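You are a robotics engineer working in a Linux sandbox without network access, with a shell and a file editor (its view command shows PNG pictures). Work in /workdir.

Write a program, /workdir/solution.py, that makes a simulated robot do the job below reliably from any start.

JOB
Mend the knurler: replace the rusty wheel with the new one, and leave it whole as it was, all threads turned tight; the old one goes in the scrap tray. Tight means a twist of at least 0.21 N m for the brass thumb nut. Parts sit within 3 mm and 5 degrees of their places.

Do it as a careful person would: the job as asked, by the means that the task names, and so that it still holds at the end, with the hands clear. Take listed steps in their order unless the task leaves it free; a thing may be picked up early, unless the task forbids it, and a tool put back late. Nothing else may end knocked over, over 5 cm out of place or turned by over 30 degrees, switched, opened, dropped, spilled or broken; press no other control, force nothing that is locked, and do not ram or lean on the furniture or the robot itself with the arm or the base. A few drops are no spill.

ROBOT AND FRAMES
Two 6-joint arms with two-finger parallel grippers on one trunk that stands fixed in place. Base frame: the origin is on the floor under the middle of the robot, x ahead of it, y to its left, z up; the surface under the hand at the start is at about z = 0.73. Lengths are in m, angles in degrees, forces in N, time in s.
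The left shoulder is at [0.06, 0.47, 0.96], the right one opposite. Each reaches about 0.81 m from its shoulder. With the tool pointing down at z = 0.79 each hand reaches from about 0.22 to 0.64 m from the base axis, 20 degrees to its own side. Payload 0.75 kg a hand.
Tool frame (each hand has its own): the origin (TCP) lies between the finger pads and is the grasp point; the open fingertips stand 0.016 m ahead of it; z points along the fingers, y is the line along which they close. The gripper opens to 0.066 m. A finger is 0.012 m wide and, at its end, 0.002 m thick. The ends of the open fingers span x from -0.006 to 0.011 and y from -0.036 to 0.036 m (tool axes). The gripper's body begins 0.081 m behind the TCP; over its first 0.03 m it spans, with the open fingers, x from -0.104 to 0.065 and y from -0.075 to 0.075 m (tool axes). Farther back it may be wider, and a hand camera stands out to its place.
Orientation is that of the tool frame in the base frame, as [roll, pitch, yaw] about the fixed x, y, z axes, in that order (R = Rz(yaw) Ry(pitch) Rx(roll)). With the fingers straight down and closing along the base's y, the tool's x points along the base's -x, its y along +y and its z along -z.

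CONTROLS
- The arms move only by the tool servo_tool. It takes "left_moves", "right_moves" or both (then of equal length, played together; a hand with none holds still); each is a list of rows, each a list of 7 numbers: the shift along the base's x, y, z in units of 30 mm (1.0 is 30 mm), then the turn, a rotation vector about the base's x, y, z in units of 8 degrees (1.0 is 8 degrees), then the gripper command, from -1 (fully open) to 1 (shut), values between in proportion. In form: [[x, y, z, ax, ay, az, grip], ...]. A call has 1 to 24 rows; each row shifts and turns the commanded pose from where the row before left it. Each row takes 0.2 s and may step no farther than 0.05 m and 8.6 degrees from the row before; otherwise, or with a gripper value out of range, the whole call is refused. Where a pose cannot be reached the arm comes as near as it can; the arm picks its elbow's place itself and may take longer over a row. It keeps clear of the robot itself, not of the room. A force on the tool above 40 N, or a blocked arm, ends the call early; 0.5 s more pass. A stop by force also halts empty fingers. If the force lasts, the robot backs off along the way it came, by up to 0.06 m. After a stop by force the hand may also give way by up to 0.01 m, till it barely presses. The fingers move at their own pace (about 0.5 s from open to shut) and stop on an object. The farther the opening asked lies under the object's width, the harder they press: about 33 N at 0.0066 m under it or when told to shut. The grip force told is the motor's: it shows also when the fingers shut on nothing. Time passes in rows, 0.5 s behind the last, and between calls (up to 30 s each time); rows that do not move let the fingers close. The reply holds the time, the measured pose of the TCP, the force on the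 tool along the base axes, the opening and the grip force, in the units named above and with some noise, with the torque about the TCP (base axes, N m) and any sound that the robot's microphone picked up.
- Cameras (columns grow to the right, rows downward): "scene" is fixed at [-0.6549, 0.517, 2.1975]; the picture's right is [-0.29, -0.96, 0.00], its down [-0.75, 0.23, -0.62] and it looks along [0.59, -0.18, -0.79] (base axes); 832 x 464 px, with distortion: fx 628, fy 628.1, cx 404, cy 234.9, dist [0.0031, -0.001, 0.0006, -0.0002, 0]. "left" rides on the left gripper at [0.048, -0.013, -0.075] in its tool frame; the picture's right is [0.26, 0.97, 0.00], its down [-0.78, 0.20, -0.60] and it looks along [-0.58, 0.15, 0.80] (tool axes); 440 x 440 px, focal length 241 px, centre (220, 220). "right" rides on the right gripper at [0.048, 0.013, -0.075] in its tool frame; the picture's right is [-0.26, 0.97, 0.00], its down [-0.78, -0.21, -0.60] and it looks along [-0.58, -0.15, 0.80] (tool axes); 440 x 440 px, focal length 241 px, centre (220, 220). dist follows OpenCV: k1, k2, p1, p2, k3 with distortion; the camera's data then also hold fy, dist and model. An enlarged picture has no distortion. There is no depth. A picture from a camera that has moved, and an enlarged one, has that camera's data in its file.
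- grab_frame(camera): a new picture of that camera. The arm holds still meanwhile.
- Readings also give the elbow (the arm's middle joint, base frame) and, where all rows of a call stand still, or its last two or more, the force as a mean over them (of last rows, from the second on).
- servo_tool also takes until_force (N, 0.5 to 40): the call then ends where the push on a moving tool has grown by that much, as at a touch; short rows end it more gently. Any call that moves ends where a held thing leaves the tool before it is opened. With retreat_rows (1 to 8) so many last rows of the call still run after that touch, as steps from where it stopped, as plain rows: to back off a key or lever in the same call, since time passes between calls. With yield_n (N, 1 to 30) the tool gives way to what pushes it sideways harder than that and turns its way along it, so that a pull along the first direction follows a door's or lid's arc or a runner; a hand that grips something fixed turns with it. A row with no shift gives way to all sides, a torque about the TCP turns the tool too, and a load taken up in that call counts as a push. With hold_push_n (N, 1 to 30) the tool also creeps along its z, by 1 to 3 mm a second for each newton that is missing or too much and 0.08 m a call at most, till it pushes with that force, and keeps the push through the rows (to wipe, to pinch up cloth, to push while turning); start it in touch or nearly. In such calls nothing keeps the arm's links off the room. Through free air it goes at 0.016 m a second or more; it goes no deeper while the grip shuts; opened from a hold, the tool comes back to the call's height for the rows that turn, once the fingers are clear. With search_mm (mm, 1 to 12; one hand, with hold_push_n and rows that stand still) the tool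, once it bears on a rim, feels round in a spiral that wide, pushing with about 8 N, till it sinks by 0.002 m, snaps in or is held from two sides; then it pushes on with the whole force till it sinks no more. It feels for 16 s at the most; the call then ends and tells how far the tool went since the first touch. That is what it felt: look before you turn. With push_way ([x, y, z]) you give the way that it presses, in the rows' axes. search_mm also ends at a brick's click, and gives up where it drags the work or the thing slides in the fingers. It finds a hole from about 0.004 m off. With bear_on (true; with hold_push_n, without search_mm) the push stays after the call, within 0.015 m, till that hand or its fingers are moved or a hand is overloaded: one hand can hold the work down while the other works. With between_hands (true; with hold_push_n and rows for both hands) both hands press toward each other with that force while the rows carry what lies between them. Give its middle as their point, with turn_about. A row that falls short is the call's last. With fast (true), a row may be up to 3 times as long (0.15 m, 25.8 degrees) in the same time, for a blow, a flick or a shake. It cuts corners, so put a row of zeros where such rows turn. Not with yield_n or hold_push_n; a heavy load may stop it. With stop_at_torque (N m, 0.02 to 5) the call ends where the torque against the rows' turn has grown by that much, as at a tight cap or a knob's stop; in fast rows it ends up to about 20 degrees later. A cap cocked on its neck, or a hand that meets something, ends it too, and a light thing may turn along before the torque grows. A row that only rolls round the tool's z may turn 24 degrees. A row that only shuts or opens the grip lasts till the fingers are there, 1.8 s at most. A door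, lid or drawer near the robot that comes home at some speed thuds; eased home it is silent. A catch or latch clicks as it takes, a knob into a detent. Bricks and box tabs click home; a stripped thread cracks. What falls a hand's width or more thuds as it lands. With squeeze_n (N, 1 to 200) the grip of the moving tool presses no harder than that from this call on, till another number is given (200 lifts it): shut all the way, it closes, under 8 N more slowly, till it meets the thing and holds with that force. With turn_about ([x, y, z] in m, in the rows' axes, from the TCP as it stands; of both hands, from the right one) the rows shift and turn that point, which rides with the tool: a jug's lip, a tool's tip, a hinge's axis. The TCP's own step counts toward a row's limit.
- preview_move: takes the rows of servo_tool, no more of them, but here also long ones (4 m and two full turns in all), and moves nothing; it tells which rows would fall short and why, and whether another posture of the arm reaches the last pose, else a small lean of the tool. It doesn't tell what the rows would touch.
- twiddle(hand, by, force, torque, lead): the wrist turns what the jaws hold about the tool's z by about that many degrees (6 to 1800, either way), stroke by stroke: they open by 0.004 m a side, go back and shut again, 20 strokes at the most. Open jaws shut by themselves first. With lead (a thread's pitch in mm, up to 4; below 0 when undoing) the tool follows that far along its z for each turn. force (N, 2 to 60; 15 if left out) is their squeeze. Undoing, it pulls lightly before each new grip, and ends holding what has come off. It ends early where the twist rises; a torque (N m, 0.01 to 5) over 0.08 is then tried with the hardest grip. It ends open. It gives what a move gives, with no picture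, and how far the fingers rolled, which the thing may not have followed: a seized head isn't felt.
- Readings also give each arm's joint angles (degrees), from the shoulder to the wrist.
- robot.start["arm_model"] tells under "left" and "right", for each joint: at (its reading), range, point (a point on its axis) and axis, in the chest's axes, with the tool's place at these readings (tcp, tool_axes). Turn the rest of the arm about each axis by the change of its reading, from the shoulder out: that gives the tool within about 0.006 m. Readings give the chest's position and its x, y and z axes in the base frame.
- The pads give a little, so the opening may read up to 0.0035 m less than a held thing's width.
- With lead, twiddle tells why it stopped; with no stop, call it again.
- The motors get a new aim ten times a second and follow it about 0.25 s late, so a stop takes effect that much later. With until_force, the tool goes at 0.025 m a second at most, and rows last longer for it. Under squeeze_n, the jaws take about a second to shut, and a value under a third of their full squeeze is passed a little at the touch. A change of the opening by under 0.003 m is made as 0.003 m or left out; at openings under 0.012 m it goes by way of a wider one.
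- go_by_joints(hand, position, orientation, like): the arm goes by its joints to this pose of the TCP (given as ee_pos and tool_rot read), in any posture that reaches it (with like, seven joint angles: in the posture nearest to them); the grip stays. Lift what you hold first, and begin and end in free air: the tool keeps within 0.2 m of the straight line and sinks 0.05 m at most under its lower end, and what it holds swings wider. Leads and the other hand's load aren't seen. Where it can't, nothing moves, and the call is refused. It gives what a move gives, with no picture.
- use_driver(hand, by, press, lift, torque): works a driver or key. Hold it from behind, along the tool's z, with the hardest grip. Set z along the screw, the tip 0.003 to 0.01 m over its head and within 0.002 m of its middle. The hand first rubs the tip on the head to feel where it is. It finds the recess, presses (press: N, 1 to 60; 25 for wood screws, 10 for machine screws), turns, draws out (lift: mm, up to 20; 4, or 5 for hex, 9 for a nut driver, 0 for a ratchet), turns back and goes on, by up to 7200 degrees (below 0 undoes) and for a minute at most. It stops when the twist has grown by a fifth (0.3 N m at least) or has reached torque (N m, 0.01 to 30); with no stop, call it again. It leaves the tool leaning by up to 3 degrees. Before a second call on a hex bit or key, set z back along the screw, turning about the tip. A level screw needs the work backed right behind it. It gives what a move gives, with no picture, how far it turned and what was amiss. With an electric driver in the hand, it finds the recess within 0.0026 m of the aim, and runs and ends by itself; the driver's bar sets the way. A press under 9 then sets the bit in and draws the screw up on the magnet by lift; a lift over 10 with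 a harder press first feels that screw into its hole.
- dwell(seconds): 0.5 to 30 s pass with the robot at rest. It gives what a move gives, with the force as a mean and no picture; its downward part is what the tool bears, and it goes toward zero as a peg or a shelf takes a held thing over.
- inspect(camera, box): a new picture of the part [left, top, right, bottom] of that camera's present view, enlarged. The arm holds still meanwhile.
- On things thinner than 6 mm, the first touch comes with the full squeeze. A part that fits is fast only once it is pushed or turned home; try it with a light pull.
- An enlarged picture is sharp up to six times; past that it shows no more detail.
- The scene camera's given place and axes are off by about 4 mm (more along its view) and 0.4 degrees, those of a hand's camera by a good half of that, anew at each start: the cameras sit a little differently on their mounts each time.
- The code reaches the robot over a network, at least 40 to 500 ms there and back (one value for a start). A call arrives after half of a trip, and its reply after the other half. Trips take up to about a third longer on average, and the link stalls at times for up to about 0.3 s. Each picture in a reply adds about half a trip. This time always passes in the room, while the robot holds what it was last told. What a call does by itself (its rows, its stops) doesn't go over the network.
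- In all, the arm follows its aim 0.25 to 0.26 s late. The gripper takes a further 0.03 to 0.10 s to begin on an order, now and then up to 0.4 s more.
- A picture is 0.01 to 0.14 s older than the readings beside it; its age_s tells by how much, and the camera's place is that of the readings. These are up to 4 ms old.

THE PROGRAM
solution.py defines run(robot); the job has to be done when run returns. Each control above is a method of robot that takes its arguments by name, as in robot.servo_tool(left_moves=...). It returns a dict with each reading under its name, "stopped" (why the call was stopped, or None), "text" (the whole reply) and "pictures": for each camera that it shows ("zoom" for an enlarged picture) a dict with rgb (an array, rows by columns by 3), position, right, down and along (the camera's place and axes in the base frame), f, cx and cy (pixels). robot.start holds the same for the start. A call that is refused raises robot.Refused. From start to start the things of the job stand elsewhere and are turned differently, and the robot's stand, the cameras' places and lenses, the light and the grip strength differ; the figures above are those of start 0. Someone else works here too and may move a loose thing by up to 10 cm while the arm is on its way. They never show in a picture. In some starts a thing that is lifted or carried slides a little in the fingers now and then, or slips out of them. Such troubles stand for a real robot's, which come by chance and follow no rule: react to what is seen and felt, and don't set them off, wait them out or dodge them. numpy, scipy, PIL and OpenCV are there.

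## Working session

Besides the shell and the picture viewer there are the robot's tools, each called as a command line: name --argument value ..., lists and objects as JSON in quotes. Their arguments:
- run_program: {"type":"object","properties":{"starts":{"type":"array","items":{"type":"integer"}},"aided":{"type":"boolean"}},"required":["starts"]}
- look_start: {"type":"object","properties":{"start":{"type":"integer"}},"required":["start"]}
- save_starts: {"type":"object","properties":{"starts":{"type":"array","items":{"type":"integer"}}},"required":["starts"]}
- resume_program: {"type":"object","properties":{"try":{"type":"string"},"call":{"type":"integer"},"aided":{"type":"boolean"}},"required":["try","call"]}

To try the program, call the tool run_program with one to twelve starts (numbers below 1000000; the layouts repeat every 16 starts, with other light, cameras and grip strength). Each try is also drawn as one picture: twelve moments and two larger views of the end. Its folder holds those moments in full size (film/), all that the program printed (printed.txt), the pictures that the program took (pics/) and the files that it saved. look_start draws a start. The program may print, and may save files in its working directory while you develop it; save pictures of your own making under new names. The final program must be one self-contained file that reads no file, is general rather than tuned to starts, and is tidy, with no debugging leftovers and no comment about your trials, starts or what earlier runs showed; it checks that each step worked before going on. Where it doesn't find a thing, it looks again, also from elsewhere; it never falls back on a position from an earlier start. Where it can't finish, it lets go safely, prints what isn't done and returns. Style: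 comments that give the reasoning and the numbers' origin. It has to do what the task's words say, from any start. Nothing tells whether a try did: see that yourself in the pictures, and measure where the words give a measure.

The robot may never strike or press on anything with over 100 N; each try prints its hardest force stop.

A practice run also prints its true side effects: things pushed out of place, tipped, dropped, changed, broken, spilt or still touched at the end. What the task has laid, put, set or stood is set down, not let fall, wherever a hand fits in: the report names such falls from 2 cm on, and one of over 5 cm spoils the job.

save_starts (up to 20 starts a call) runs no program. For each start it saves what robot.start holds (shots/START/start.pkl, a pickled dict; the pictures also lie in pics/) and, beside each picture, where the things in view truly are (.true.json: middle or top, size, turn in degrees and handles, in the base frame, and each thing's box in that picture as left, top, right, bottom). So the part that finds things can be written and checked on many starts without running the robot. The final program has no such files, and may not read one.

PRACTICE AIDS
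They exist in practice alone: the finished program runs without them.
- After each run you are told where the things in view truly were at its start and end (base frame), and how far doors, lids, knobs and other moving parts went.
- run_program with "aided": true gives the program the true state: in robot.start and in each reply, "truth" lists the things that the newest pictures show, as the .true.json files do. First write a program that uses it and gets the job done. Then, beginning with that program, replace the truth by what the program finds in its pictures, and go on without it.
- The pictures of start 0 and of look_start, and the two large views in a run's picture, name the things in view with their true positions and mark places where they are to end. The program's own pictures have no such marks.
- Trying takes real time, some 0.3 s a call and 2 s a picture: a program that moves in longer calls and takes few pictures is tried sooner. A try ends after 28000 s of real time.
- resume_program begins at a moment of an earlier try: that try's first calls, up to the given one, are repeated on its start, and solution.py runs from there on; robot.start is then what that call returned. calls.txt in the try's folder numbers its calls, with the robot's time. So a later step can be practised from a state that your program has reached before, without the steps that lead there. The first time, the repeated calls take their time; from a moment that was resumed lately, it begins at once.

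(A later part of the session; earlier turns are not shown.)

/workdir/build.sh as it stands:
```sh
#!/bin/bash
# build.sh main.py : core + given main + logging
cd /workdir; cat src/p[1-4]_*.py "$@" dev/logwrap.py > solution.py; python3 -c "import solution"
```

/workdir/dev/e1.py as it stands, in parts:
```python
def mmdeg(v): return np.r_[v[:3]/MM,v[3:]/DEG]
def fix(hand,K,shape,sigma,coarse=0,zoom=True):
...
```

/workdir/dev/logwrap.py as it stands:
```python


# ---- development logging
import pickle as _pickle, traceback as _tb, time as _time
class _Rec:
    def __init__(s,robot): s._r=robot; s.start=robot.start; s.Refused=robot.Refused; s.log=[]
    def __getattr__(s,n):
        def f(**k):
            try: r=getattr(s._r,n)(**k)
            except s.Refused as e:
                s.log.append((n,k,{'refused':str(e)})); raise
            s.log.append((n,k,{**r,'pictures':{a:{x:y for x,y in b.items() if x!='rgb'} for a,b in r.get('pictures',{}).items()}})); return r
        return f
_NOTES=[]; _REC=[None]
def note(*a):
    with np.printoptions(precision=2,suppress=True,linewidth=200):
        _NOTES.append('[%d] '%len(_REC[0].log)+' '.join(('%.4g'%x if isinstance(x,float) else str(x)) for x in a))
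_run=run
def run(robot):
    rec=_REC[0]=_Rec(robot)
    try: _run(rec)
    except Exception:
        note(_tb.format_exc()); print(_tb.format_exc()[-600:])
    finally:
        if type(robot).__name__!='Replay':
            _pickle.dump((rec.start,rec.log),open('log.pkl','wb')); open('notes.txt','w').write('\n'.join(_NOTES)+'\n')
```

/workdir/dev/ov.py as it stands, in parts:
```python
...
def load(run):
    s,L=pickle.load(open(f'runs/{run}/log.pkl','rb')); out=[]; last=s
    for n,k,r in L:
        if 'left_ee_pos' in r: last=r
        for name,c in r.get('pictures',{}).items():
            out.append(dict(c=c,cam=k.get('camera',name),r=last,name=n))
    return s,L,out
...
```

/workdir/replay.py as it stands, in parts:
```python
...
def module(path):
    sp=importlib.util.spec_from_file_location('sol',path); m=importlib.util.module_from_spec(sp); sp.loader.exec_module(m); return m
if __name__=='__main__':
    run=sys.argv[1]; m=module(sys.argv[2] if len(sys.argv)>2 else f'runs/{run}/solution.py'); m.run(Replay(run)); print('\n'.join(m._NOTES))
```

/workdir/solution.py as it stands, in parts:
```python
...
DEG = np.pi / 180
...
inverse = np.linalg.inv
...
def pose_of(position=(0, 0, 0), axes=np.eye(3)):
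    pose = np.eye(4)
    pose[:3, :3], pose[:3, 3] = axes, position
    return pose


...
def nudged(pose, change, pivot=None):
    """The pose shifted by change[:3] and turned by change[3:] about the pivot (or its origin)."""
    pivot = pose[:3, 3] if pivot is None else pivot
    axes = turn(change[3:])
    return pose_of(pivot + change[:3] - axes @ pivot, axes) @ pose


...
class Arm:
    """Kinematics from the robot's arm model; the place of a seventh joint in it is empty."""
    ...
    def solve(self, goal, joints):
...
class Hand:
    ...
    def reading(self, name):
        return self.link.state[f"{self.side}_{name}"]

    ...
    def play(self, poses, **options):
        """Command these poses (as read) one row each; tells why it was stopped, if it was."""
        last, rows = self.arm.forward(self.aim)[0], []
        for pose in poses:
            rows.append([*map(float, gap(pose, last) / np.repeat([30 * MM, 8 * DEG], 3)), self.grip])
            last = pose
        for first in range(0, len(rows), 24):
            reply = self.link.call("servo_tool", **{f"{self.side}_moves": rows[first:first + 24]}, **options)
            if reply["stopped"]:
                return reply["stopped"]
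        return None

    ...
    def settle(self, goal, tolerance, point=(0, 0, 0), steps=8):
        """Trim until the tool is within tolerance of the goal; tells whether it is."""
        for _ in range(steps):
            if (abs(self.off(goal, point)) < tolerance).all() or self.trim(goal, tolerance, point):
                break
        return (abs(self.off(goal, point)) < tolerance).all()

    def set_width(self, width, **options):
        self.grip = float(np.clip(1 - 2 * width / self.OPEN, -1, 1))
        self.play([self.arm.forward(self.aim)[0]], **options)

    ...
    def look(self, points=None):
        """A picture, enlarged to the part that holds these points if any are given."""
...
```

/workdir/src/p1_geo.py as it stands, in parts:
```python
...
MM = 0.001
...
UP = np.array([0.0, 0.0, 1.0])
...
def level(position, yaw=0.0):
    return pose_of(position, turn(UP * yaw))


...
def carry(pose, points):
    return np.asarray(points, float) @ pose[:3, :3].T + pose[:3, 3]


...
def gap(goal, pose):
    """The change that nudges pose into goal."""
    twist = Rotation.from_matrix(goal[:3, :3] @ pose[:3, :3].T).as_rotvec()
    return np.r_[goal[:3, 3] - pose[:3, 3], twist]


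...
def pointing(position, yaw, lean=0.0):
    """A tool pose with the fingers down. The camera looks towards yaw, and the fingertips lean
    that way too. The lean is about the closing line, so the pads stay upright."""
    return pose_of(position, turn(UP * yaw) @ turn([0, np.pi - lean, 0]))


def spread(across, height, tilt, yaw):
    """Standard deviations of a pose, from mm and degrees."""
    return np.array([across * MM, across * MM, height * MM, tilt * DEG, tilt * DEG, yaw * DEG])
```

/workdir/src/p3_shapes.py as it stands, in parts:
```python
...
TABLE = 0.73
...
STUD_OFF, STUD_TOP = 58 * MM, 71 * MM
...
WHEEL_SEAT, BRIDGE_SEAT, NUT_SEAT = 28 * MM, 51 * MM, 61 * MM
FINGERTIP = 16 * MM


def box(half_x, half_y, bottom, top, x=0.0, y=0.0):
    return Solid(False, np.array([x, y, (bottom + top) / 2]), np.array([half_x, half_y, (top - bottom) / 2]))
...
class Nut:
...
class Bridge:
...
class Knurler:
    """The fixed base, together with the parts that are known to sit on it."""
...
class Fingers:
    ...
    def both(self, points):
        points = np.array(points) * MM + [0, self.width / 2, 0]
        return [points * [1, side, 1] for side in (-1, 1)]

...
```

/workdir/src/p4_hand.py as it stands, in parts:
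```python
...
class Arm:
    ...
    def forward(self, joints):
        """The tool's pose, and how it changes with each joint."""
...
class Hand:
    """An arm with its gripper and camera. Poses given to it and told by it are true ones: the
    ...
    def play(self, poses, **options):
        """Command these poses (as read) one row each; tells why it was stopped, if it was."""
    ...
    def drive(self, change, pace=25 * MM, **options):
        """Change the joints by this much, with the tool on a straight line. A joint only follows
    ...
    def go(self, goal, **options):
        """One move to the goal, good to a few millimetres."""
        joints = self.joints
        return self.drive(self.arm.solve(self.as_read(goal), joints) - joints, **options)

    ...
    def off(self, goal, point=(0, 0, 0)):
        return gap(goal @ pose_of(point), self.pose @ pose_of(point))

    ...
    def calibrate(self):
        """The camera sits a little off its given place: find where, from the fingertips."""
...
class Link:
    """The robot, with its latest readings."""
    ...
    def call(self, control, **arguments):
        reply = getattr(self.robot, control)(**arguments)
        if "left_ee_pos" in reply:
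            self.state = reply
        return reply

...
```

```bash
cd /workdir && cat runs/008_start9/notes.txt | cut -c1-260; python3 - <<'E'
import pickle
s,log=pickle.load(open('runs/008_start9/log.pkl','rb'))
for i,(n,k,r) in enumerate(log):
    if n=='twiddle':
        print(i,k); print(r.get('text',r)[:1800]); print([x for x in r.keys()]); print('---')
E
ls runs/008_start9/pics | head -50
```

```text
[4] cal 1 153 [ 4.68 -0.11  1.34  0.02  0.05 -0.09] [0.05 0.06 0.14 0.13 0.14 0.09]
[5] fix right 0.6464 404 err [-4.36  4.29  0.06  2.2   0.76 -0.69] sig [0.39 0.41 0.28 0.16 0.17 0.07]
[6] fix right 0.6992 437 err [-4.71  4.32  0.22  2.22  0.65 -0.71] sig [0.3  0.31 0.21 0.12 0.13 0.05]
[7] go [ 2.01  0.18  0.38 -0.23 -0.24  0.01]
[8]   trim [-0.49  1.88  0.58  0.07  0.36  0.03] [-0.17 -0.65  0.25 -0.08 -0.08  0.12]
[9]   trim [-0.09  0.28  0.48 -0.32  0.26  0.23] [-0.17 -0.65  0.35  0.08 -0.08 -0.2 ]
[10]   trim [-0.19 -0.12  0.28 -0.52  0.26  0.23] [-0.17 -0.55  0.35  0.05 -0.02 -0.2 ]
[11]   trim [ 0.51  0.18  0.28 -0.43  0.07 -0.08] [-0.17 -0.55  0.35 -0.03 -0.05 -0.2 ]
[12] fix right 0.7761 364 err [-4.84  4.26 -0.02  2.18  0.5  -0.97] sig [0.2  0.16 0.2  0.1  0.14 0.06]
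[13] go [-1.36 -2.56 -1.58 -0.49  0.34 -0.41]
[14]   trim [ 0.54 -0.36  1.42  0.11 -0.26 -0.33] [-0.17  0.45  0.35 -0.08  0.08  0.2 ]
[15]   trim [ 0.74  1.14  2.42  0.51 -0.28  0.16] [-0.17  0.35  0.35 -0.08 -0.08  0.2 ]
[16]   trim [ 0.64 -0.06  2.82  0.11 -0.28  0.16] [-0.17 -0.65  0.25 -0.03 -0.08 -0.2 ]
[17]   trim [ 0.54  0.54  1.02  0.21 -0.18  0.17] [-0.17 -0.65  0.25 -0.04 -0.02 -0.2 ]
[18] fix right 0.7205 250 err [-4.89  4.06  0.08  2.22  0.49 -1.06] sig [0.23 0.23 0.24 0.19 0.2  0.09]
[19] go [-0.31  0.04 -2.28 -0.33  0.33  0.18]
[20]   trim [ 0.09  0.74  0.32 -0.13  0.03  0.07] [-0.06  0.65  0.35  0.02 -0.08 -0.2 ]
[21]   trim [ 0.59  1.14  2.22  0.17 -0.17  0.07] [-0.06  0.45  0.35  0.08 -0.08 -0.2 ]
[22]   trim [-0.61 -0.46  2.42 -0.33  0.14 -0.22] [-0.06  0.45  0.35  0.08 -0.08 -0.2 ]
[23]   trim [ 1.09  0.74  2.42 -0.03 -0.26 -0.14] [-0.06  0.35  0.35 -0.06  0.08  0.2 ]
[24] fix right 0.6786 209 err [-5.    4.12  0.24  2.26  0.27 -1.17] sig [0.21 0.19 0.23 0.21 0.23 0.12]
[25] go [ 0.5  -0.12  0.86 -0.06 -0.05 -0.02]
[26]   trim [ 0.2  -0.42  0.86 -0.06 -0.05 -0.02] [-0.04  0.55 -0.25 -0.08 -0.08  0.2 ]
[27]   trim [ 0.1  -0.42  0.86 -0.16 -0.05 -0.02] [-0.06  0.55 -0.35 -0.08  0.08  0.2 ]
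[28]   trim [-0.4  -0.92 -1.24  0.14 -0.15  0.07] [-0.04  0.45 -0.35 -0.08  0.08  0.19]
[29]   trim [-0.6  -0.52  0.16  0.24 -0.15 -0.03] [-0.06  0.59 -0.35 -0.01  0.08 -0.2 ]
[30] fix right 0.6804 198 err [-4.95  4.13  0.01  2.14  0.23 -1.24] sig [0.16 0.16 0.25 0.21 0.21 0.11]
[38] False
[40]  None 0.0452 [   5.65   -0.83   -1.41   -0.96   -1.03 -179.78] [([0.377, 0.043, 0.799], -90.0), ([0.377, -0.073, 0.799], 90.0)]
[42]  None 0.066 [   2.75   -1.03  -10.31   -0.49   -2.58 -177.85] [([0.377, 0.043, 0.799], -90.0), ([0.377, -0.073, 0.8], -92.0)]
[44]  the arm has no room for the strokes 0.0517 [  4.85  -3.13   6.39   1.03   3.56 130.99] [([0.377, 0.043, 0.799], -90.0), ([0.377, -0.073, 0.8], -60.0)]
[46]  the grip shut on nothing 0.0284 [  0.75  -1.53   0.69  -0.58   5.41 161.33] [([0.377, 0.043, 0.799], -90.0), ([0.377, -0.073, 0.8], -56.0)]
39 {'hand': 'right', 'by': -180, 'force': 20, 'lead': -1.5}
clock: 51.4
left_ee_pos: [0.2671, 0.4003, 1.005]
left_tool_rot: [-179.3, 0.2, -179.9]
left_wrist_force: [1.5, -0.8, -0.3]
left_mean force: [1.0, -0.42, 0.09]
left_torque: [0.02, 0.03, 0.02]
left_width: 0.066
left_grasp_force: 0.1
left_joint angles: [18.0, -26.1, 0.0, 125.9, 0.7, 79.8, 18.0]
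left_elbow: [-0.015, 0.4939, 1.256]
right_ee_pos: [0.3763, -0.0763, 0.8114]
right_tool_rot: [177.2, 0.4, 1.0]
right_wrist_force: [1.3, 2.4, 0.2]
right_mean force: [2.58, 2.8, 0.16]
right_torque: [-0.07, 0.03, 0.01]
right_width: 0.0452
right_grasp_force: 0.0
right_joint angles: [51.8, 41.8, 0.0, 74.5, -1.6, 66.1, -128.5]
right_elbow: [0.2111, -0.2779, 1.1439]
chest position: [0.0, -0.0001, 0.9601]
chest axes: [[1.0, 0.0, 0.0], [0.0, 1.0, 0.0], [0.0, 0.0, 1.0]]
fingers rolled: -180.0
strokes: 2
['stopped', 'text', 'clock', 'left_ee_pos', 'left_tool_rot', 'left_wrist_force', 'left_mean force', 'left_torque', 'left_width', 'left_grasp_force', 'left_joint angles', 'left_elbow', 'right_ee_pos', 'right_tool_rot', 'right_wrist_force', 'right_mean force', 'right_torque', 'right_width', 'right_grasp_force', 'right_joint angles', 'right_elbow', 'chest position', 'chest axes', 'fingers rolled', 'strokes', 'truth', 'pictures']
---
41 {'hand': 'right', 'by': -180, 'force': 20, 'lead': -1.5}
clock: 102.2
left_ee_pos: [0.2669, 0.4004, 1.0051]
left_tool_rot: [-179.2, 0.3, -179.9]
left_wrist_force: [0.7, 0.0, -0.7]
left_mean force: [0.24, -0.01, -0.01]
left_torque: [0.02, -0.03, 0.01]
left_width: 0.066
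left_grasp_force: 0.0
left_joint angles: [18.0, -26.2, 0.0, 125.9, 0.7, 79.8, 17.9]
left_elbow: [-0.015, 0.4938, 1.2551]
right_ee_pos: [0.3792, -0.0761, 0.8203]
right_tool_rot: [176.2, 0.0, -0.9]
right_wrist_force: [1.7, 1.5, 0.3]
right_mean force: [0.79, 1.16, 0.3]
right_torque: [-0.08, -0.02, 0.02]
right_width: 0.066
right_grasp_force: 0.1
right_joint angles: [51.9, 41.8, 0.0, 72.7, -2.5, 68.5, -126.2]
right_elbow: [0.2111, -0.2779, 1.1439]
chest position: [0.0, -0.0001, 0.9601]
chest axes: [[1.0, 0.0, 0.0], [0.0, 1.0, 0.0], [0.0, 0.0, 1.0]]
fingers rolled: -180.0
strokes: 3
['stopped', 'text', 'clock', 'left_ee_pos', 'left_tool_rot', 'left_wrist_force', 'left_mean force', 'left_torque', 'left_width', 'left_grasp_force', 'left_joint angles', 'left_elbow', 'right_ee_pos', 'right_tool_rot', 'right_wrist_force', 'right_mean force', 'right_torque', 'right_width', 'right_grasp_force', 'right_joint angles', 'right_elbow', 'chest position', 'chest axes', 'fingers rolled', 'strokes', 'truth', 'pictures']
---
43 {'hand': 'right', 'by': -180, 'force': 20, 'lead': -1.5}
clock: 156.3
left_ee_pos: [0.2669, 0.4004, 1.0052]
left_tool_rot: [-179.2, 0.3, -180.0]
left_wrist_force: [-0.4, -0.3, -0.7]
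left_torque: [-0.01, -0.02, -0.01]
left_width: 0.066
left_grasp_force: 0.1
left_joint angles: [18.0, -26.2, 0.0, 125.9, 0.7, 79.8, 17.9]
left_elbow: [-0.015, 0.4938, 1.2551]
right_ee_pos: [0.3771, -0.074, 0.8036]
right_tool_rot: [176.2, 3.4, 50.1]
right_wrist_force: [0.4, -0.4, 2.9]
right_torque: [0.12, 0.15, 0.47]
right_width: 0.0517
right_grasp_force: 18.1
right_joint angles: [52.7, 43.7, 0.0, 72.6, -3.9, 67.2, -175.9]
right_elbow: [0.2122, -0.2712, 1.1359]
chest position: [0.0, -0.0001, 0.9601]
chest axes: [[1.0, 0.0, 0.0], [0.0, 1.0, 0.0], [0.0, 0.0, 1.0]]
fingers rolled: -33.0
strokes: 4
stopped: the arm has no room for the strokes
['stopped', 'text', 'clock', 'left_ee_pos', 'left_tool_rot', 'left_wrist_force', 'left_torque', 'left_width', 'left_grasp_force', 'left_joint angles', 'left_elbow', 'right_ee_pos', 'right_tool_rot', 'right_wrist_force', 'right_torque', 'right_width', 'right_grasp_force', 'right_joint angles', 'right_elbow', 'chest position', 'chest axes', 'fingers rolled', 'strokes', 'truth', 'pictures']
---
45 {'hand': 'right', 'by': -180, 'force': 20, 'lead': -1.5}
clock: 216.9
left_ee_pos: [0.2669, 0.4004, 1.0053]
left_tool_rot: [-179.2, 0.3, -180.0]
left_wrist_force: [0.3, 0.6, 0.5]
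left_mean force: [-0.11, 0.01, 0.18]
left_torque: [-0.05, 0.01, -0.02]
left_width: 0.066
left_grasp_force: 0.0
left_joint angles: [18.0, -26.2, 0.0, 125.9, 0.7, 79.8, 17.9]
left_elbow: [-0.015, 0.4938, 1.2551]
right_ee_pos: [0.3812, -0.0756, 0.8093]
right_tool_rot: [174.1, 0.7, 19.8]
right_wrist_force: [-0.6, -1.3, 3.5]
right_mean force: [-2.23, -3.51, 0.54]
right_torque: [-0.04, 0.08, 0.03]
right_width: 0.0284
right_grasp_force: 20.1
right_joint angles: [52.6, 43.6, 0.0, 71.7, -5.0, 68.5, -145.3]
right_elbow: [0.2122, -0.2712, 1.1359]
chest position: [0.0, -0.0002, 0.9601]
chest axes: [[1.0, 0.0, 0.0], [0.0, 1.0, 0.0001], [0.0, -0.0001, 1.0]]
fingers rolled: -2.0
strokes: 2
stopped: the grip shut on nothing
['stopped', 'text', 'clock', 'left_ee_pos', 'left_tool_rot', 'left_wrist_force', 'left_mean force', 'left_torque', 'left_width', 'left_grasp_force', 'left_joint angles', 'left_elbow', 'right_ee_pos', 'right_tool_rot', 'right_wrist_force', 'right_mean force', 'right_torque', 'right_width', 'right_grasp_force', 'right_joint angles', 'right_elbow', 'chest position', 'chest axes', 'fingers rolled', 'strokes', 'truth', 'pictures']
---
000_left.json
000_left.png
000_right.json
000_right.png
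000_scene.json
000_scene.png
004_zoom.json
004_zoom.png
005_zoom.json
005_zoom.png
006_right.json
006_right.png
007_zoom.json
007_zoom.png
014_zoom.json
014_zoom.png
021_zoom.json
021_zoom.png
028_zoom.json
028_zoom.png
035_zoom.json
035_zoom.png
046_zoom.json
046_zoom.png
049_zoom.json
049_zoom.png
052_zoom.json
052_zoom.png
055_zoom.json
055_zoom.png
058_zoom.json
058_zoom.png
```

View /workdir/runs/008_start9/film.png

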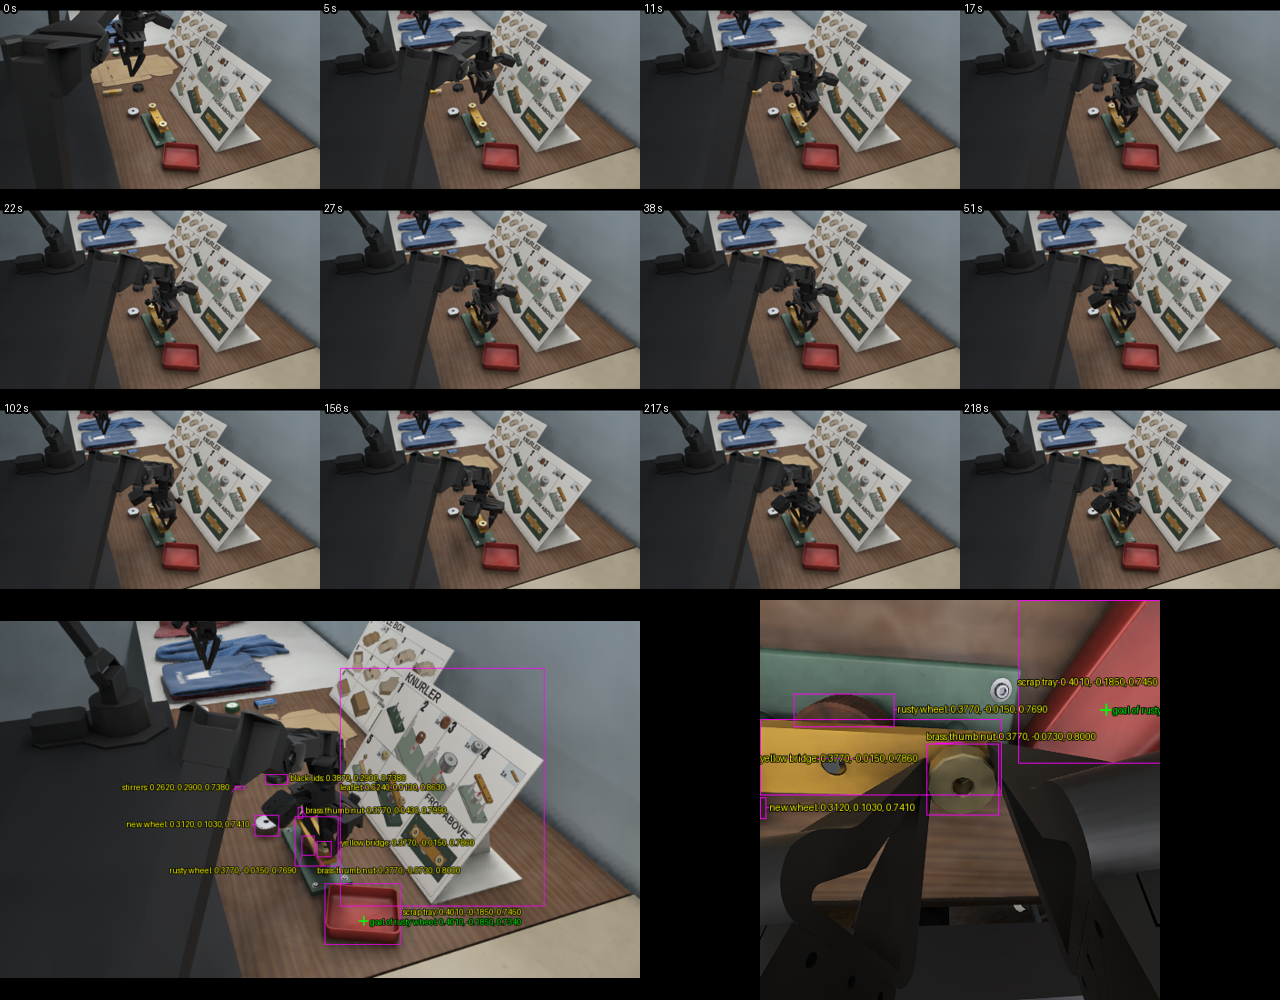

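```bash
cd /workdir && cat > t9.py <<'E'
import pickle,sys,numpy as np
from replay import module
m=module('solution.py'); globals().update({k:getattr(m,k) for k in dir(m) if not k.startswith('__')})
np.set_printoptions(precision=2,suppress=True,linewidth=200)
s,log=pickle.load(open('runs/008_start9/log.pkl','rb'))
arm=Arm(s,'right')
def read(r): return pose_of(r['right_ee_pos'],Rotation.from_euler('xyz',r['right_tool_rot'],degrees=True).as_matrix())
q0=np.radians(s['right_joint angles'])[arm.used]
cmd=read(s); qc=arm.solve(cmd,q0); q=qc.copy()
for i,(n,k,r) in enumerate(log[:38]):
    if n=='servo_tool' and 'right_moves' in k:
        for row in k['right_moves']: cmd=nudged(cmd,np.array(row[:6])*np.repeat([.03,8*DEG],3))
        qr=np.radians(r['right_joint angles'])[arm.used]
        qc2=arm.solve(cmd,qr); q2=arm.solve(read(r),qr)
        print(i+1,'dcmd',(qc2-qc)/DEG,'dq',(q2-q)/DEG,'lag',(qc2-q2)/DEG, r['clock'])
        qc,q=qc2,q2
E
python3 t9.py
```

```text
2 dcmd [ -7.08  25.71 -12.59  -0.14 -13.96  -6.75] dq [ -6.99  24.83 -10.7    0.09 -14.6   -6.79] lag [-0.09  0.88 -1.89 -0.22  0.63  0.04] 5.3
7 dcmd [ -1.77  -1.5   12.77  -2.01 -11.11  -1.65] dq [ -1.72  -0.5   12.54  -1.69 -11.38  -1.75] lag [-0.14 -0.13 -1.66 -0.54  0.91  0.13] 8.9
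8 dcmd [ 0.    0.   -0.   -0.45 -0.39  0.52] dq [-0.08 -0.04  0.12 -0.7  -0.23  0.18] lag [-0.06 -0.09 -1.78 -0.29  0.75  0.47] 9.9
9 dcmd [-0.   -0.    0.    0.63 -0.33 -0.54] dq [ 0.02  0.02 -0.07  0.35 -0.19  0.09] lag [-0.07 -0.11 -1.71 -0.02  0.61 -0.16] 10.9
10 dcmd [-0.   -0.    0.    0.07 -0.04 -0.27] dq [-0.03 -0.05  0.05  0.13 -0.15 -0.08] lag [-0.04 -0.06 -1.76 -0.08  0.73 -0.36] 11.9
11 dcmd [-0.   -0.    0.    0.02  0.17 -0.26] dq [ 0.01  0.   -0.    0.09  0.2  -0.33] lag [-0.05 -0.06 -1.76 -0.16  0.7  -0.28] 12.9
13 dcmd [-0.03  3.23  0.44 -0.11 -1.97 -0.14] dq [ 0.03  1.98  0.04 -0.05 -2.18 -0.49] lag [-0.11  1.18 -1.36 -0.22  0.91  0.07] 14.6
14 dcmd [-0.05 -0.    0.34 -0.03  0.45  0.75] dq [-0.02  0.26  0.15  0.09  0.44  0.04] lag [-0.14  0.92 -1.17 -0.34  0.92  0.78] 15.6
15 dcmd [ 0.    0.   -0.   -0.2  -0.02  0.4 ] dq [ 0.01  0.06  0.12 -0.25  0.15  0.6 ] lag [-0.15  0.87 -1.29 -0.28  0.75  0.58] 16.6
16 dcmd [-0.02 -1.28 -0.    0.25 -0.22 -0.59] dq [-0.02  0.01  0.04  0.27 -0.37 -0.12] lag [-0.14 -0.42 -1.33 -0.3   0.9   0.11] 17.8
17 dcmd [-0.   -0.32 -0.   -0.21  0.26 -0.09] dq [ 0.   -0.22  0.04 -0.15  0.2   0.06] lag [-0.15 -0.52 -1.37 -0.37  0.97 -0.05] 18.8
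19 dcmd [-0.01  2.59  0.75 -0.01 -2.23 -0.14] dq [-0.    0.75  1.05 -0.11 -2.51  0.01] lag [-0.16  1.32 -1.67 -0.26  1.24 -0.2 ] 20.7
20 dcmd [ 0.01  0.26  0.    0.08 -0.12 -0.2 ] dq [-0.05  0.31 -0.03  0.11  0.06 -0.2 ] lag [-0.09  1.26 -1.64 -0.3   1.06 -0.2 ] 21.7
21 dcmd [-0.    0.    0.    0.17 -0.18 -0.12] dq [ 0.03  0.29 -0.14 -0.04  0.21  0.04] lag [-0.12  0.97 -1.5  -0.09  0.67 -0.36] 22.7
22 dcmd [-0.    0.    0.    0.07 -0.36 -0.08] dq [-0.03  0.01  0.02  0.08 -0.61 -0.35] lag [-0.1   0.97 -1.52 -0.1   0.92 -0.1 ] 23.7
23 dcmd [ 0.    0.   -0.    0.06  0.38  0.58] dq [ 0.02 -0.05  0.11  0.13  0.44  0.05] lag [-0.12  1.02 -1.63 -0.18  0.86  0.43] 24.7
25 dcmd [ 0.02  1.32 -0.83 -0.09 -1.02  0.06] dq [-0.01  1.09 -0.02 -0.01 -1.06  0.03] lag [-0.1   1.26 -2.44 -0.25  0.9   0.46] 26.2
26 dcmd [ 0.    0.    0.   -0.15 -0.06  0.08] dq [-0.01  0.08 -0.15  0.    0.07 -0.01] lag [-0.09  1.18 -2.28 -0.4   0.77  0.54] 27.2
27 dcmd [-0.02  0.   -0.27 -0.08  0.5   0.04] dq [-0.03 -0.04  0.07  0.07 -0.11 -0.06] lag [-0.08  1.22 -2.63 -0.55  1.39  0.64] 28.2
28 dcmd [ 0.01  0.   -0.17 -0.14  0.37  0.09] dq [ 0.03  0.14 -0.7  -0.11  0.86  0.16] lag [-0.1   1.08 -2.1  -0.58  0.89  0.57] 29.2
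29 dcmd [-0.02  0.34  0.   -0.03  0.16 -0.43] dq [-0.02  0.14  0.02 -0.08 -0.09 -0.08] lag [-0.1   1.27 -2.13 -0.54  1.15  0.22] 30.2
31 dcmd [ 0.   -0.   -0.    0.15  0.22 -0.03] dq [-0.02  0.22 -0.15 -0.11  0.37  0.02] lag [-0.08  1.06 -1.98 -0.27  1.01  0.18] 31.9
32 dcmd [-0.    0.   -0.3   0.24  0.43 -0.07] dq [ 0.01  0.17 -0.14  0.12  0.32 -0.05] lag [-0.09  0.89 -2.14 -0.15  1.12  0.16] 33.0
33 dcmd [-0.01  0.   -0.46  0.13  0.49 -0.  ] dq [ 0.    0.02 -0.37  0.18  0.48  0.01] lag [-0.11  0.87 -2.23 -0.2   1.13  0.15] 34.0
34 dcmd [-0.02  0.   -0.12 -0.14  0.04 -0.01] dq [-0.01 -0.   -0.25  0.    0.25 -0.01] lag [-0.12  0.87 -2.1  -0.34  0.92  0.15] 35.0
35 dcmd [-0.    0.    0.   -0.08 -0.    0.02] dq [-0.03 -0.04  0.04  0.07 -0.09 -0.05] lag [-0.09  0.91 -2.15 -0.49  1.    0.21] 36.0
36 dcmd [-0.   -0.   -0.   -0.08  0.2   0.02] dq [ 0.02  0.01 -0.05 -0.08 -0.03  0.05] lag [-0.11  0.89 -2.1  -0.48  1.23  0.18] 37.0
37 dcmd [-0.   -0.   -0.   -0.04  0.14 -0.01] dq [-0.   -0.01 -0.08 -0.05  0.31  0.01] lag [-0.11  0.91 -2.02 -0.47  1.06  0.17] 38.0
38 dcmd [ 0.    0.    0.    0.13 -0.2  -0.01] dq [-0.01  0.01 -0.02 -0.    0.01 -0.01] lag [-0.1   0.89 -2.   -0.34  0.85  0.16] 39.0
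```

```bash
cd /workdir && sed -n 1,11p dev/e1.py > dev/common.py && cat > dev/e2.py <<'E'
def run(robot):
    link=Link(robot); H={s:Hand(link,s) for s in('left','right')}
    Tr={t['name']:t for t in robot.start['truth'] if 'centre' in t}
    c=Tr['yellow bridge']; K=level([*c['centre'][:2],TABLE],c['yaw']*DEG)
    H['left'].go(pointing([.27,.4,1.0],0))
    h=H['right']
    full=Knurler([(Bridge(),UP*BRIDGE_SEAT)]+[(Nut(0),np.array([x,0,NUT_SEAT])) for x in(-STUD_OFF,STUD_OFF)])
    h.go(pointing(carry(K,[.03,0,.19]),0))
    f=h.calibrate(); note('cal',f.share,f.count,mmdeg(gap(f.pose,np.eye(4))),mmdeg(f.sigma))
    fix(h,K,full,spread(8,6,4,3),.035,False); fix(h,K,full,spread(3,3,1,1))
    n=carry(K,[STUD_OFF,0,0])
    for yaw in (45,90,135,90,45,0,-45,-90,-45,0):
        h.go(pointing(carry(K,[.02,0,.16]),yaw*DEG)); note('yaw',yaw)
        fix(h,K,full,spread(3,3,1.5,1.5),.012)
    def at(z): return pointing(n+UP*(z+FINGERTIP),0)
    h.go(at(.1))
    for i in range(6):
        link.call('dwell',seconds=.5+i); note('creep',link.state['clock'],mmdeg(h.off(at(.1))))
    rng=np.random.default_rng(0)
    band=np.array([.2,.8,.45,.12,.2,.3])*DEG
    h.drive(np.zeros(6))
    def degauss(change,hi,lo,n,hold):
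        aim=h.aim+change; poses=[]
        for k,s in enumerate(np.linspace(hi,lo,n)): poses+=[h.arm.forward(aim+band*s*(-1)**k)[0]]*hold
        poses+=[h.arm.forward(aim)[0]]
        h.play(poses); h.aim=aim; h.slack=np.zeros(6)
    for hi,lo,nn,hold in ((1.5,.4,11,2),(2,.3,23,1)):
      for i in range(5):
        g=nudged(at(.1),np.r_[rng.normal(size=3)*2*MM,0,0,0])
        for j in range(3):
            ch=np.linalg.solve(h.arm.forward(h.joints)[1],h.off(g))-h.slack
            degauss(ch,hi,lo,nn,hold); note('deg',i,j,mmdeg(h.off(g)))
      link.call('dwell',seconds=5); note('  after',mmdeg(h.off(g)))
E
./build.sh dev/common.py dev/e2.py
```

```text
Traceback (most recent call last):
  File "<string>", line 1, in <module>
    import solution
  File "/workdir/solution.py", line 627
    def run(robot):
    ^^^
IndentationError: expected an indented block after function definition on line 626
```

run_program --starts '[9]' --aided true

```text
start 9: the program crashed; ended at 0 s after 0 calls; force stops 0; side effects: none; picture: runs/009_start9/film.png
truly, at the start (base frame, m): new wheel middle [0.312, 0.103, 0.741], turned -13.0 degrees; yellow bridge middle [0.377, -0.015, 0.786], turned -90.0 degrees; brass thumb nut middle [0.377, 0.043, 0.799], turned -90.0 degrees; brass thumb nut middle [0.377, -0.073, 0.799], turned -90.0 degrees; rusty wheel middle [0.377, -0.015, 0.769], turned -90.0 degrees; scrap tray top [0.401, -0.185, 0.734], turned 65.0 degrees; black lids middle [0.387, 0.29, 0.738], turned -90.0 degrees; stirrers middle [0.262, 0.29, 0.738], turned -6.0 degrees; scrap tray middle [0.401, -0.185, 0.745], turned -115.0 degrees; sample box right side middle [0.358, 0.38, 0.731], turned to 0.0 degrees (shut 90.0, open 0.0); sample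 box right front ear middle [0.256, 0.38, 0.731], turned to -0.0 degrees (shut 90.0, open 0.0); leaflet middle [0.624, 0.013, 0.863], turned -90.0 degrees; sample box right back ear middle [0.458, 0.38, 0.731], turned to 0.0 degrees (shut 90.0, open 0.0); sample box right lid wing middle [0.557, 0.39, 0.731], turned to 0.0 degrees (shut 90.0, open 0.0)
truly, at the end (base frame, m): new wheel middle [0.312, 0.103, 0.741], turned -13.0 degrees; yellow bridge middle [0.377, -0.015, 0.786], turned -90.0 degrees; brass thumb nut middle [0.377, 0.043, 0.799], turned -90.0 degrees; brass thumb nut middle [0.377, -0.073, 0.799], turned -90.0 degrees; rusty wheel middle [0.377, -0.015, 0.769], turned -90.0 degrees; scrap tray top [0.401, -0.185, 0.734], turned 65.0 degrees; black lids middle [0.387, 0.29, 0.738], turned -90.0 degrees; stirrers middle [0.262, 0.29, 0.738], turned -6.0 degrees; scrap tray middle [0.401, -0.185, 0.745], turned -115.0 degrees; sample box right side middle [0.358, 0.38, 0.731], turned to 0.0 degrees (shut 90.0, open 0.0); sample box right front ear middle [0.256, 0.38, 0.731], turned to -0.0 degrees (shut 90.0, open 0.0); leaflet middle [0.624, 0.013, 0.863], turned -90.0 degrees; sample box right back ear middle [0.458, 0.38, 0.731], turned to 0.0 degrees (shut 90.0, open 0.0); sample box right lid wing middle [0.557, 0.39, 0.731], turned to 0.0 degrees (shut 90.0, open 0.0)
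truly, parts that move: sample box right side turns from 90 (shut) to 0 (open) degrees: 0 at the start, 0 to 0 on the way, 0 at the end; sample box right front ear turns from 90 (shut) to 0 (open) degrees: -0 at the start, -0 to -0 on the way, -0 at the end; sample box right back ear turns from 90 (shut) to 0 (open) degrees: 0 at the start, 0 to 0 on the way, 0 at the end; sample box right lid wing turns from 90 (shut) to 0 (open) degrees: 0 at the start, 0 to 0 on the way, 0 at the end
Traceback (most recent call last):
  File "solution.py", line 627
    def run(robot):
    ^^^
IndentationError: expected an indented block after function definition on line 626
```

```bash
cd /workdir && cat $(ls -d runs/* | tail -1)/notes.txt | cut -c1-200
```

```text
cat: runs/009_start9/notes.txt: No such file or directory
```

```bash
cd /workdir && sed -n 1,10p dev/e1.py > dev/common.py && ./build.sh dev/common.py dev/e2.py && echo ok
```

```text
ok
```

run_program --starts '[9]' --aided true

```text
start 9: the program ran to its end; ended at 241 s after 66 calls; force stops 0; side effects: none; picture: runs/010_start9/film.png
truly, at the start (base frame, m): new wheel middle [0.312, 0.103, 0.741], turned -13.0 degrees; yellow bridge middle [0.377, -0.015, 0.786], turned -90.0 degrees; brass thumb nut middle [0.377, 0.043, 0.799], turned -90.0 degrees; brass thumb nut middle [0.377, -0.073, 0.799], turned -90.0 degrees; rusty wheel middle [0.377, -0.015, 0.769], turned -90.0 degrees; scrap tray top [0.401, -0.185, 0.734], turned 65.0 degrees; black lids middle [0.387, 0.29, 0.738], turned -90.0 degrees; stirrers middle [0.262, 0.29, 0.738], turned -6.0 degrees; scrap tray middle [0.401, -0.185, 0.745], turned -115.0 degrees; sample box right side middle [0.358, 0.38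, 0.731], turned to 0.0 degrees (shut 90.0, open 0.0); sample box right front ear middle [0.256, 0.38, 0.731], turned to -0.0 degrees (shut 90.0, open 0.0); leaflet middle [0.624, 0.013, 0.863], turned -90.0 degrees; sample box right back ear middle [0.458, 0.38, 0.731], turned to 0.0 degrees (shut 90.0, open 0.0); sample box right lid wing middle [0.557, 0.39, 0.731], turned to 0.0 degrees (shut 90.0, open 0.0)
truly, at the end (base frame, m): new wheel middle [0.312, 0.103, 0.741], turned -13.0 degrees; yellow bridge middle [0.377, -0.015, 0.786], turned -90.0 degrees; brass thumb nut middle [0.377, 0.043, 0.799], turned -90.0 degrees; brass thumb nut middle [0.377, -0.073, 0.799], turned -90.0 degrees; rusty wheel middle [0.377, -0.015, 0.769], turned -90.0 degrees; scrap tray top [0.401, -0.185, 0.734], turned 65.0 degrees; scrap tray middle [0.401, -0.185, 0.745], turned -115.0 degrees; leaflet middle [0.624, 0.013, 0.863], turned -90.0 degrees; sample box right front ear middle [0.256, 0.38, 0.731], turned to -0.0 degrees (shut 90.0, open 0.0); sample box right side middle [0.358, 0.38, 0.731], turned to 0.0 degrees (shut 90.0, open 0.0); stirrers middle [0.262, 0.29, 0.738], turned -6.0 degrees; sample box front wall middle [0.258, 0.5, 0.731], turned to -0.0 degrees (shut 90.0, open 0.0); sample box wall top middle [0.231, 0.5, 0.731], turned to -0.0 degrees (shut 90.0, open 0.0); sample box inner wall middle [0.205, 0.5, 0.731], turned to 0.0 degrees (shut 90.0, open 0.0); sample box middle [0.358, 0.5, 0.731], turned -90.0 degrees; black lids middle [0.387, 0.29, 0.738], turned -90.0 degrees
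truly, parts that move: sample box right side turns from 90 (shut) to 0 (open) degrees: 0 at the start, 0 to 0 on the way, 0 at the end; sample box right front ear turns from 90 (shut) to 0 (open) degrees: -0 at the start, -0 to -0 on the way, -0 at the end; sample box right back ear turns from 90 (shut) to 0 (open) degrees: 0 at the start, 0 to 0 on the way, 0 at the end; sample box right lid wing turns from 90 (shut) to 0 (open) degrees: 0 at the start, 0 to 0 on the way, 0 at the end; sample box front wall turns from 90 (shut) to 0 (open) degrees: -0 at the start, -0 to -0 on the way, -0 at the end; sample box wall top turns from 90 (shut) to 0 (open) degrees: -0 at the start, -0 to -0 on the way, -0 at the end; sample box inner wall turns from 90 (shut) to 0 (open) degrees: 0 at the start, 0 to 0 on the way, 0 at the end; sample box back wall turns from 90 (shut) to 0 (open) degrees: -0 at the start, -0 to -0 on the way, -0 at the end
```

```bash
cd /workdir && cat $(ls -d runs/* | tail -1)/notes.txt | cut -c1-200
```

```text
[4] cal 1 153 [ 4.68 -0.11  1.34  0.02  0.05 -0.09] [0.05 0.06 0.14 0.13 0.14 0.09]
[5] fix right 0.6474 404 err [-4.4   4.29 -0.18  2.17  0.69 -0.69] sig [0.4  0.41 0.27 0.16 0.17 0.07]
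[6] fix right 0.7051 440 err [-4.59  4.14  0.05  2.21  0.66 -0.69] sig [0.3  0.31 0.21 0.12 0.13 0.05]
[7] yaw 45
[8] fix right 0.6884 402 err [-3.45  1.75  0.11  2.2   0.57 -0.67] sig [0.22 0.22 0.24 0.11 0.11 0.06]
[9] yaw 90
[10] fix right 0.7007 426 err [-1.3   0.95  0.19  2.2   0.27 -0.63] sig [0.2  0.17 0.16 0.08 0.1  0.04]
[11] yaw 135
[12] fix right 0.7807 381 err [ 1.05  2.37 -0.01  2.27  0.23 -0.7 ] sig [0.2  0.18 0.16 0.09 0.1  0.05]
[13] yaw 90
[14] fix right 0.7016 355 err [-1.2   0.95  0.16  2.16  0.31 -0.71] sig [0.18 0.15 0.16 0.08 0.1  0.05]
[15] yaw 45
[16] fix right 0.7524 395 err [-3.62  1.26 -0.08  2.2   0.56 -0.7 ] sig [0.24 0.23 0.22 0.11 0.12 0.06]
[17] yaw 0
[18] fix right 0.75 450 err [-4.95  4.19 -0.41  2.18  0.69 -0.69] sig [0.26 0.28 0.19 0.12 0.14 0.05]
[19] yaw -45
[20] fix right 0.6566 239 err [-4.74  6.58 -0.28  2.21  0.5  -0.69] sig [0.31 0.34 0.3  0.19 0.16 0.08]
[21] yaw -90
[22] fix right 0.8607 346 err [-2.62  8.09 -1.15  2.21  0.3  -0.69] sig [0.22 0.3  0.31 0.15 0.12 0.06]
[23] yaw -45
[24] fix right 0.6892 255 err [-4.59  7.04  0.2   2.25  0.51 -0.74] sig [0.28 0.28 0.26 0.15 0.15 0.07]
[25] yaw 0
[26] fix right 0.743 448 err [-4.96  4.22  0.08  2.15  0.69 -0.75] sig [0.27 0.29 0.2  0.13 0.14 0.05]
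[28] creep 40.7 [-2.64  1.98  0.72  0.25 -0.47  0.05]
[29] creep 43 [-3.34  2.08  0.72  0.25 -0.27 -0.04]
[30] creep 46.3 [-3.34  2.38  0.42  0.25 -0.27 -0.04]
[31] creep 50.6 [-3.44  2.98  0.12  0.25 -0.17 -0.04]
[32] creep 55.9 [-3.44  3.18 -0.38  0.25 -0.17 -0.04]
[33] creep 62.2 [-3.54  3.08 -1.08  0.25 -0.17 -0.04]
[35] deg 0 0 [ 0.31 -0.69 -0.1  -0.05  0.02  0.07]
[36] deg 0 1 [ 0.51 -1.09 -0.6  -0.15 -0.08  0.16]
[37] deg 0 2 [ 0.41  0.71 -0.9   0.15  0.03 -0.03]
[38] deg 1 0 [ 0.56  1.11  2.64  0.25 -0.17 -0.04]
[39] deg 1 1 [-0.44  1.01 -1.06  0.15 -0.08  0.16]
[40] deg 1 2 [-1.34 -1.79 -3.86 -0.55  0.33 -0.12]
[41] deg 2 0 [ 0.66  1.97  2.91  0.45 -0.17 -0.04]
[42] deg 2 1 [-0.34 -0.43 -0.29 -0.15  0.12  0.07]
[43] deg 2 2 [ 1.36 -0.63  0.71  0.05 -0.07 -0.04]
[44] deg 3 0 [ 0.42  0.93  3.3   0.25 -0.28  0.06]
[45] deg 3 1 [-0.98 -2.17 -3.2  -0.75  0.33  0.08]
[46] deg 3 2 [ 0.22  1.13  0.1   0.35 -0.06 -0.24]
[47] deg 4 0 [-1.39  1.14 -0.77  0.05  0.12  0.27]
[48] deg 4 1 [ 1.11  0.14  1.53  0.15 -0.17 -0.14]
[49] deg 4 2 [-0.69  0.04  0.23 -0.05  0.13 -0.03]
[50]   after [-0.99 -0.86 -0.27 -0.35  0.23 -0.03]
[51] deg 0 0 [ 1.49 -1.01  0.29  0.25 -0.27 -0.04]
[52] deg 0 1 [ 1.29 -0.21  0.49 -0.05  0.03 -0.03]
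[53] deg 0 2 [-0.61  0.19 -1.71 -0.15  0.03 -0.03]
[54] deg 1 0 [-0.72  0.46 -1.64  0.05 -0.08  0.26]
[55] deg 1 1 [-0.52  0.36  3.56 -0.05  0.13 -0.03]
[56] deg 1 2 [ 0.48  0.26  0.96  0.05 -0.18  0.06]
[57] deg 2 0 [-0.11 -1.45 -2.08 -0.06  0.24 -0.22]
[58] deg 2 1 [ 1.09  1.25  1.62  0.25 -0.27 -0.04]
[59] deg 2 2 [-0.61 -0.75  0.82 -0.15  0.12  0.17]
[60] deg 3 0 [-0.54  0.66 -1.77  0.15  0.03 -0.13]
[61] deg 3 1 [-0.54 -0.64  1.83 -0.05 -0.08  0.06]
[62] deg 3 2 [ 0.46  0.96 -2.57 -0.05  0.12  0.07]
[63] deg 4 0 [-1.09 -0.14  2.86 -0.15  0.12  0.07]
[64] deg 4 1 [ 0.41  0.06  0.86  0.25 -0.27 -0.04]
[65] deg 4 2 [-0.49 -0.84  0.06 -0.25  0.23 -0.02]
[66]   after [ 0.31 -0.24 -0.34 -0.05  0.13 -0.03]
```

```bash
cd /workdir && python3 - <<'E'
import pickle,numpy as np
from replay import module
m=module('solution.py')
s,log=pickle.load(open('runs/010_start9/log.pkl','rb'))
a=m.Arm(s,'right'); print(m.carry(m.inverse(a.tool),a.points[5]), a.tool[:3,:3].T@a.axes[5])
yaw=np.radians([0,45,90,135,90,45,0,-45,-90,-45,0])
e=np.array([[-4.59,4.14],[-3.45,1.75],[-1.3,.95],[1.05,2.37],[-1.2,.95],[-3.62,1.26],[-4.95,4.19],[-4.74,6.58],[-2.62,8.09],[-4.59,7.04],[-4.96,4.22]])
z=e[:,0]+1j*e[:,1]; A=np.c_[np.ones(len(z)),np.exp(1j*yaw)]; x=np.linalg.lstsq(A,z,rcond=None)[0]; print(x,abs(A@x-z))
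E
python3 - <<'E'
import re
p='/workdir/src/p3_shapes.py'; t=open(p).read()
t=t.replace("points = np.array(points) * MM + [0, self.width / 2, 0]","points = np.array(points) * MM + [PAD_OFF, self.width / 2, 0]")
t=t.replace("FINGERTIP = 16 * MM\n","FINGERTIP = 16 * MM\n# The fingers' middle lies this far along the tool's x from the wrist's axis (seen by rolling the wrist).\nPAD_OFF = 3.4 * MM\n")
open(p,'w').write(t)
E
cat > dev/e3.py <<'E'
def nuts(link): return [(t['centre'],t['yaw']) for t in link.state['truth'] if 'nut' in t['name']]
def run(robot):
    link=Link(robot); H={s:Hand(link,s) for s in('left','right')}
    Tr={t['name']:t for t in robot.start['truth'] if 'centre' in t}
    c=Tr['yellow bridge']; K=level([*c['centre'][:2],TABLE],c['yaw']*DEG)
    H['left'].go(pointing([.27,.4,1.0],0))
    h=H['right']
    full=Knurler([(Bridge(),UP*BRIDGE_SEAT)]+[(Nut(0),np.array([x,0,NUT_SEAT])) for x in(-STUD_OFF,STUD_OFF)])
    h.go(pointing(carry(K,[.03,0,.19]),0))
    f=h.calibrate(); note('cal',f.share,f.count,mmdeg(gap(f.pose,np.eye(4))),mmdeg(f.sigma))
    fix(h,K,full,spread(8,6,4,3),.035,False); fix(h,K,full,spread(3,3,1,1))
    n=carry(K,[STUD_OFF,0,0])
    def at(z,yaw=-60*DEG): return pointing(n+UP*(z+FINGERTIP),yaw)
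    tol=spread(.6,1.2,.8,3)
    h.set_width(.046)
    h.go(at(.09)); fix(h,K,full,spread(2,2,.7,.7)); h.go(at(.07)); h.go(at(.064)); 
    note(h.settle(at(.064),tol),mmdeg(h.off(at(.064))))
    pts=carry(K,[[STUD_OFF+x,y,z] for x in(-.025,.025) for y in(-.025,.025) for z in(.06,.08)])
    roll=np.array([0,0,0,0,0,-120*DEG])
    for i in range(15):
        h.set_width(0,squeeze_n=25); w=h.width; f0=h.reading('wrist_force'); o0=mmdeg(h.off(at(.064)))
        h.drive(roll); note(i,w,h.width,o0,mmdeg(h.off(at(.064))),h.reading('wrist_force'),h.reading('torque'))
        h.set_width(.044)
        h.drive(-roll)
        h.look(pts); note('   ',nuts(link),mmdeg(h.off(at(.064))))
        z=[t[0][2] for t in nuts(link) if abs(t[0][1]-n[1])<.02]
        if not z: break
        g=at(.064+z[0]-.799); h.settle(g,tol,steps=4)
E
./build.sh dev/common.py dev/e3.py && echo ok
```

```text
[ 7.36699852e-06  5.86144100e-05 -9.50185588e-02] [ 7.99702889e-04 -2.06814960e-05  9.99999680e-01]
[-1.64646769+4.57183656j -3.47528163-0.55015605j] [0.54475393 0.2659818  0.25093285 0.2007378  0.17952611 0.47498764
 0.24047719 0.25434797 0.42554237 0.41141439 0.2559169 ]
ok
```

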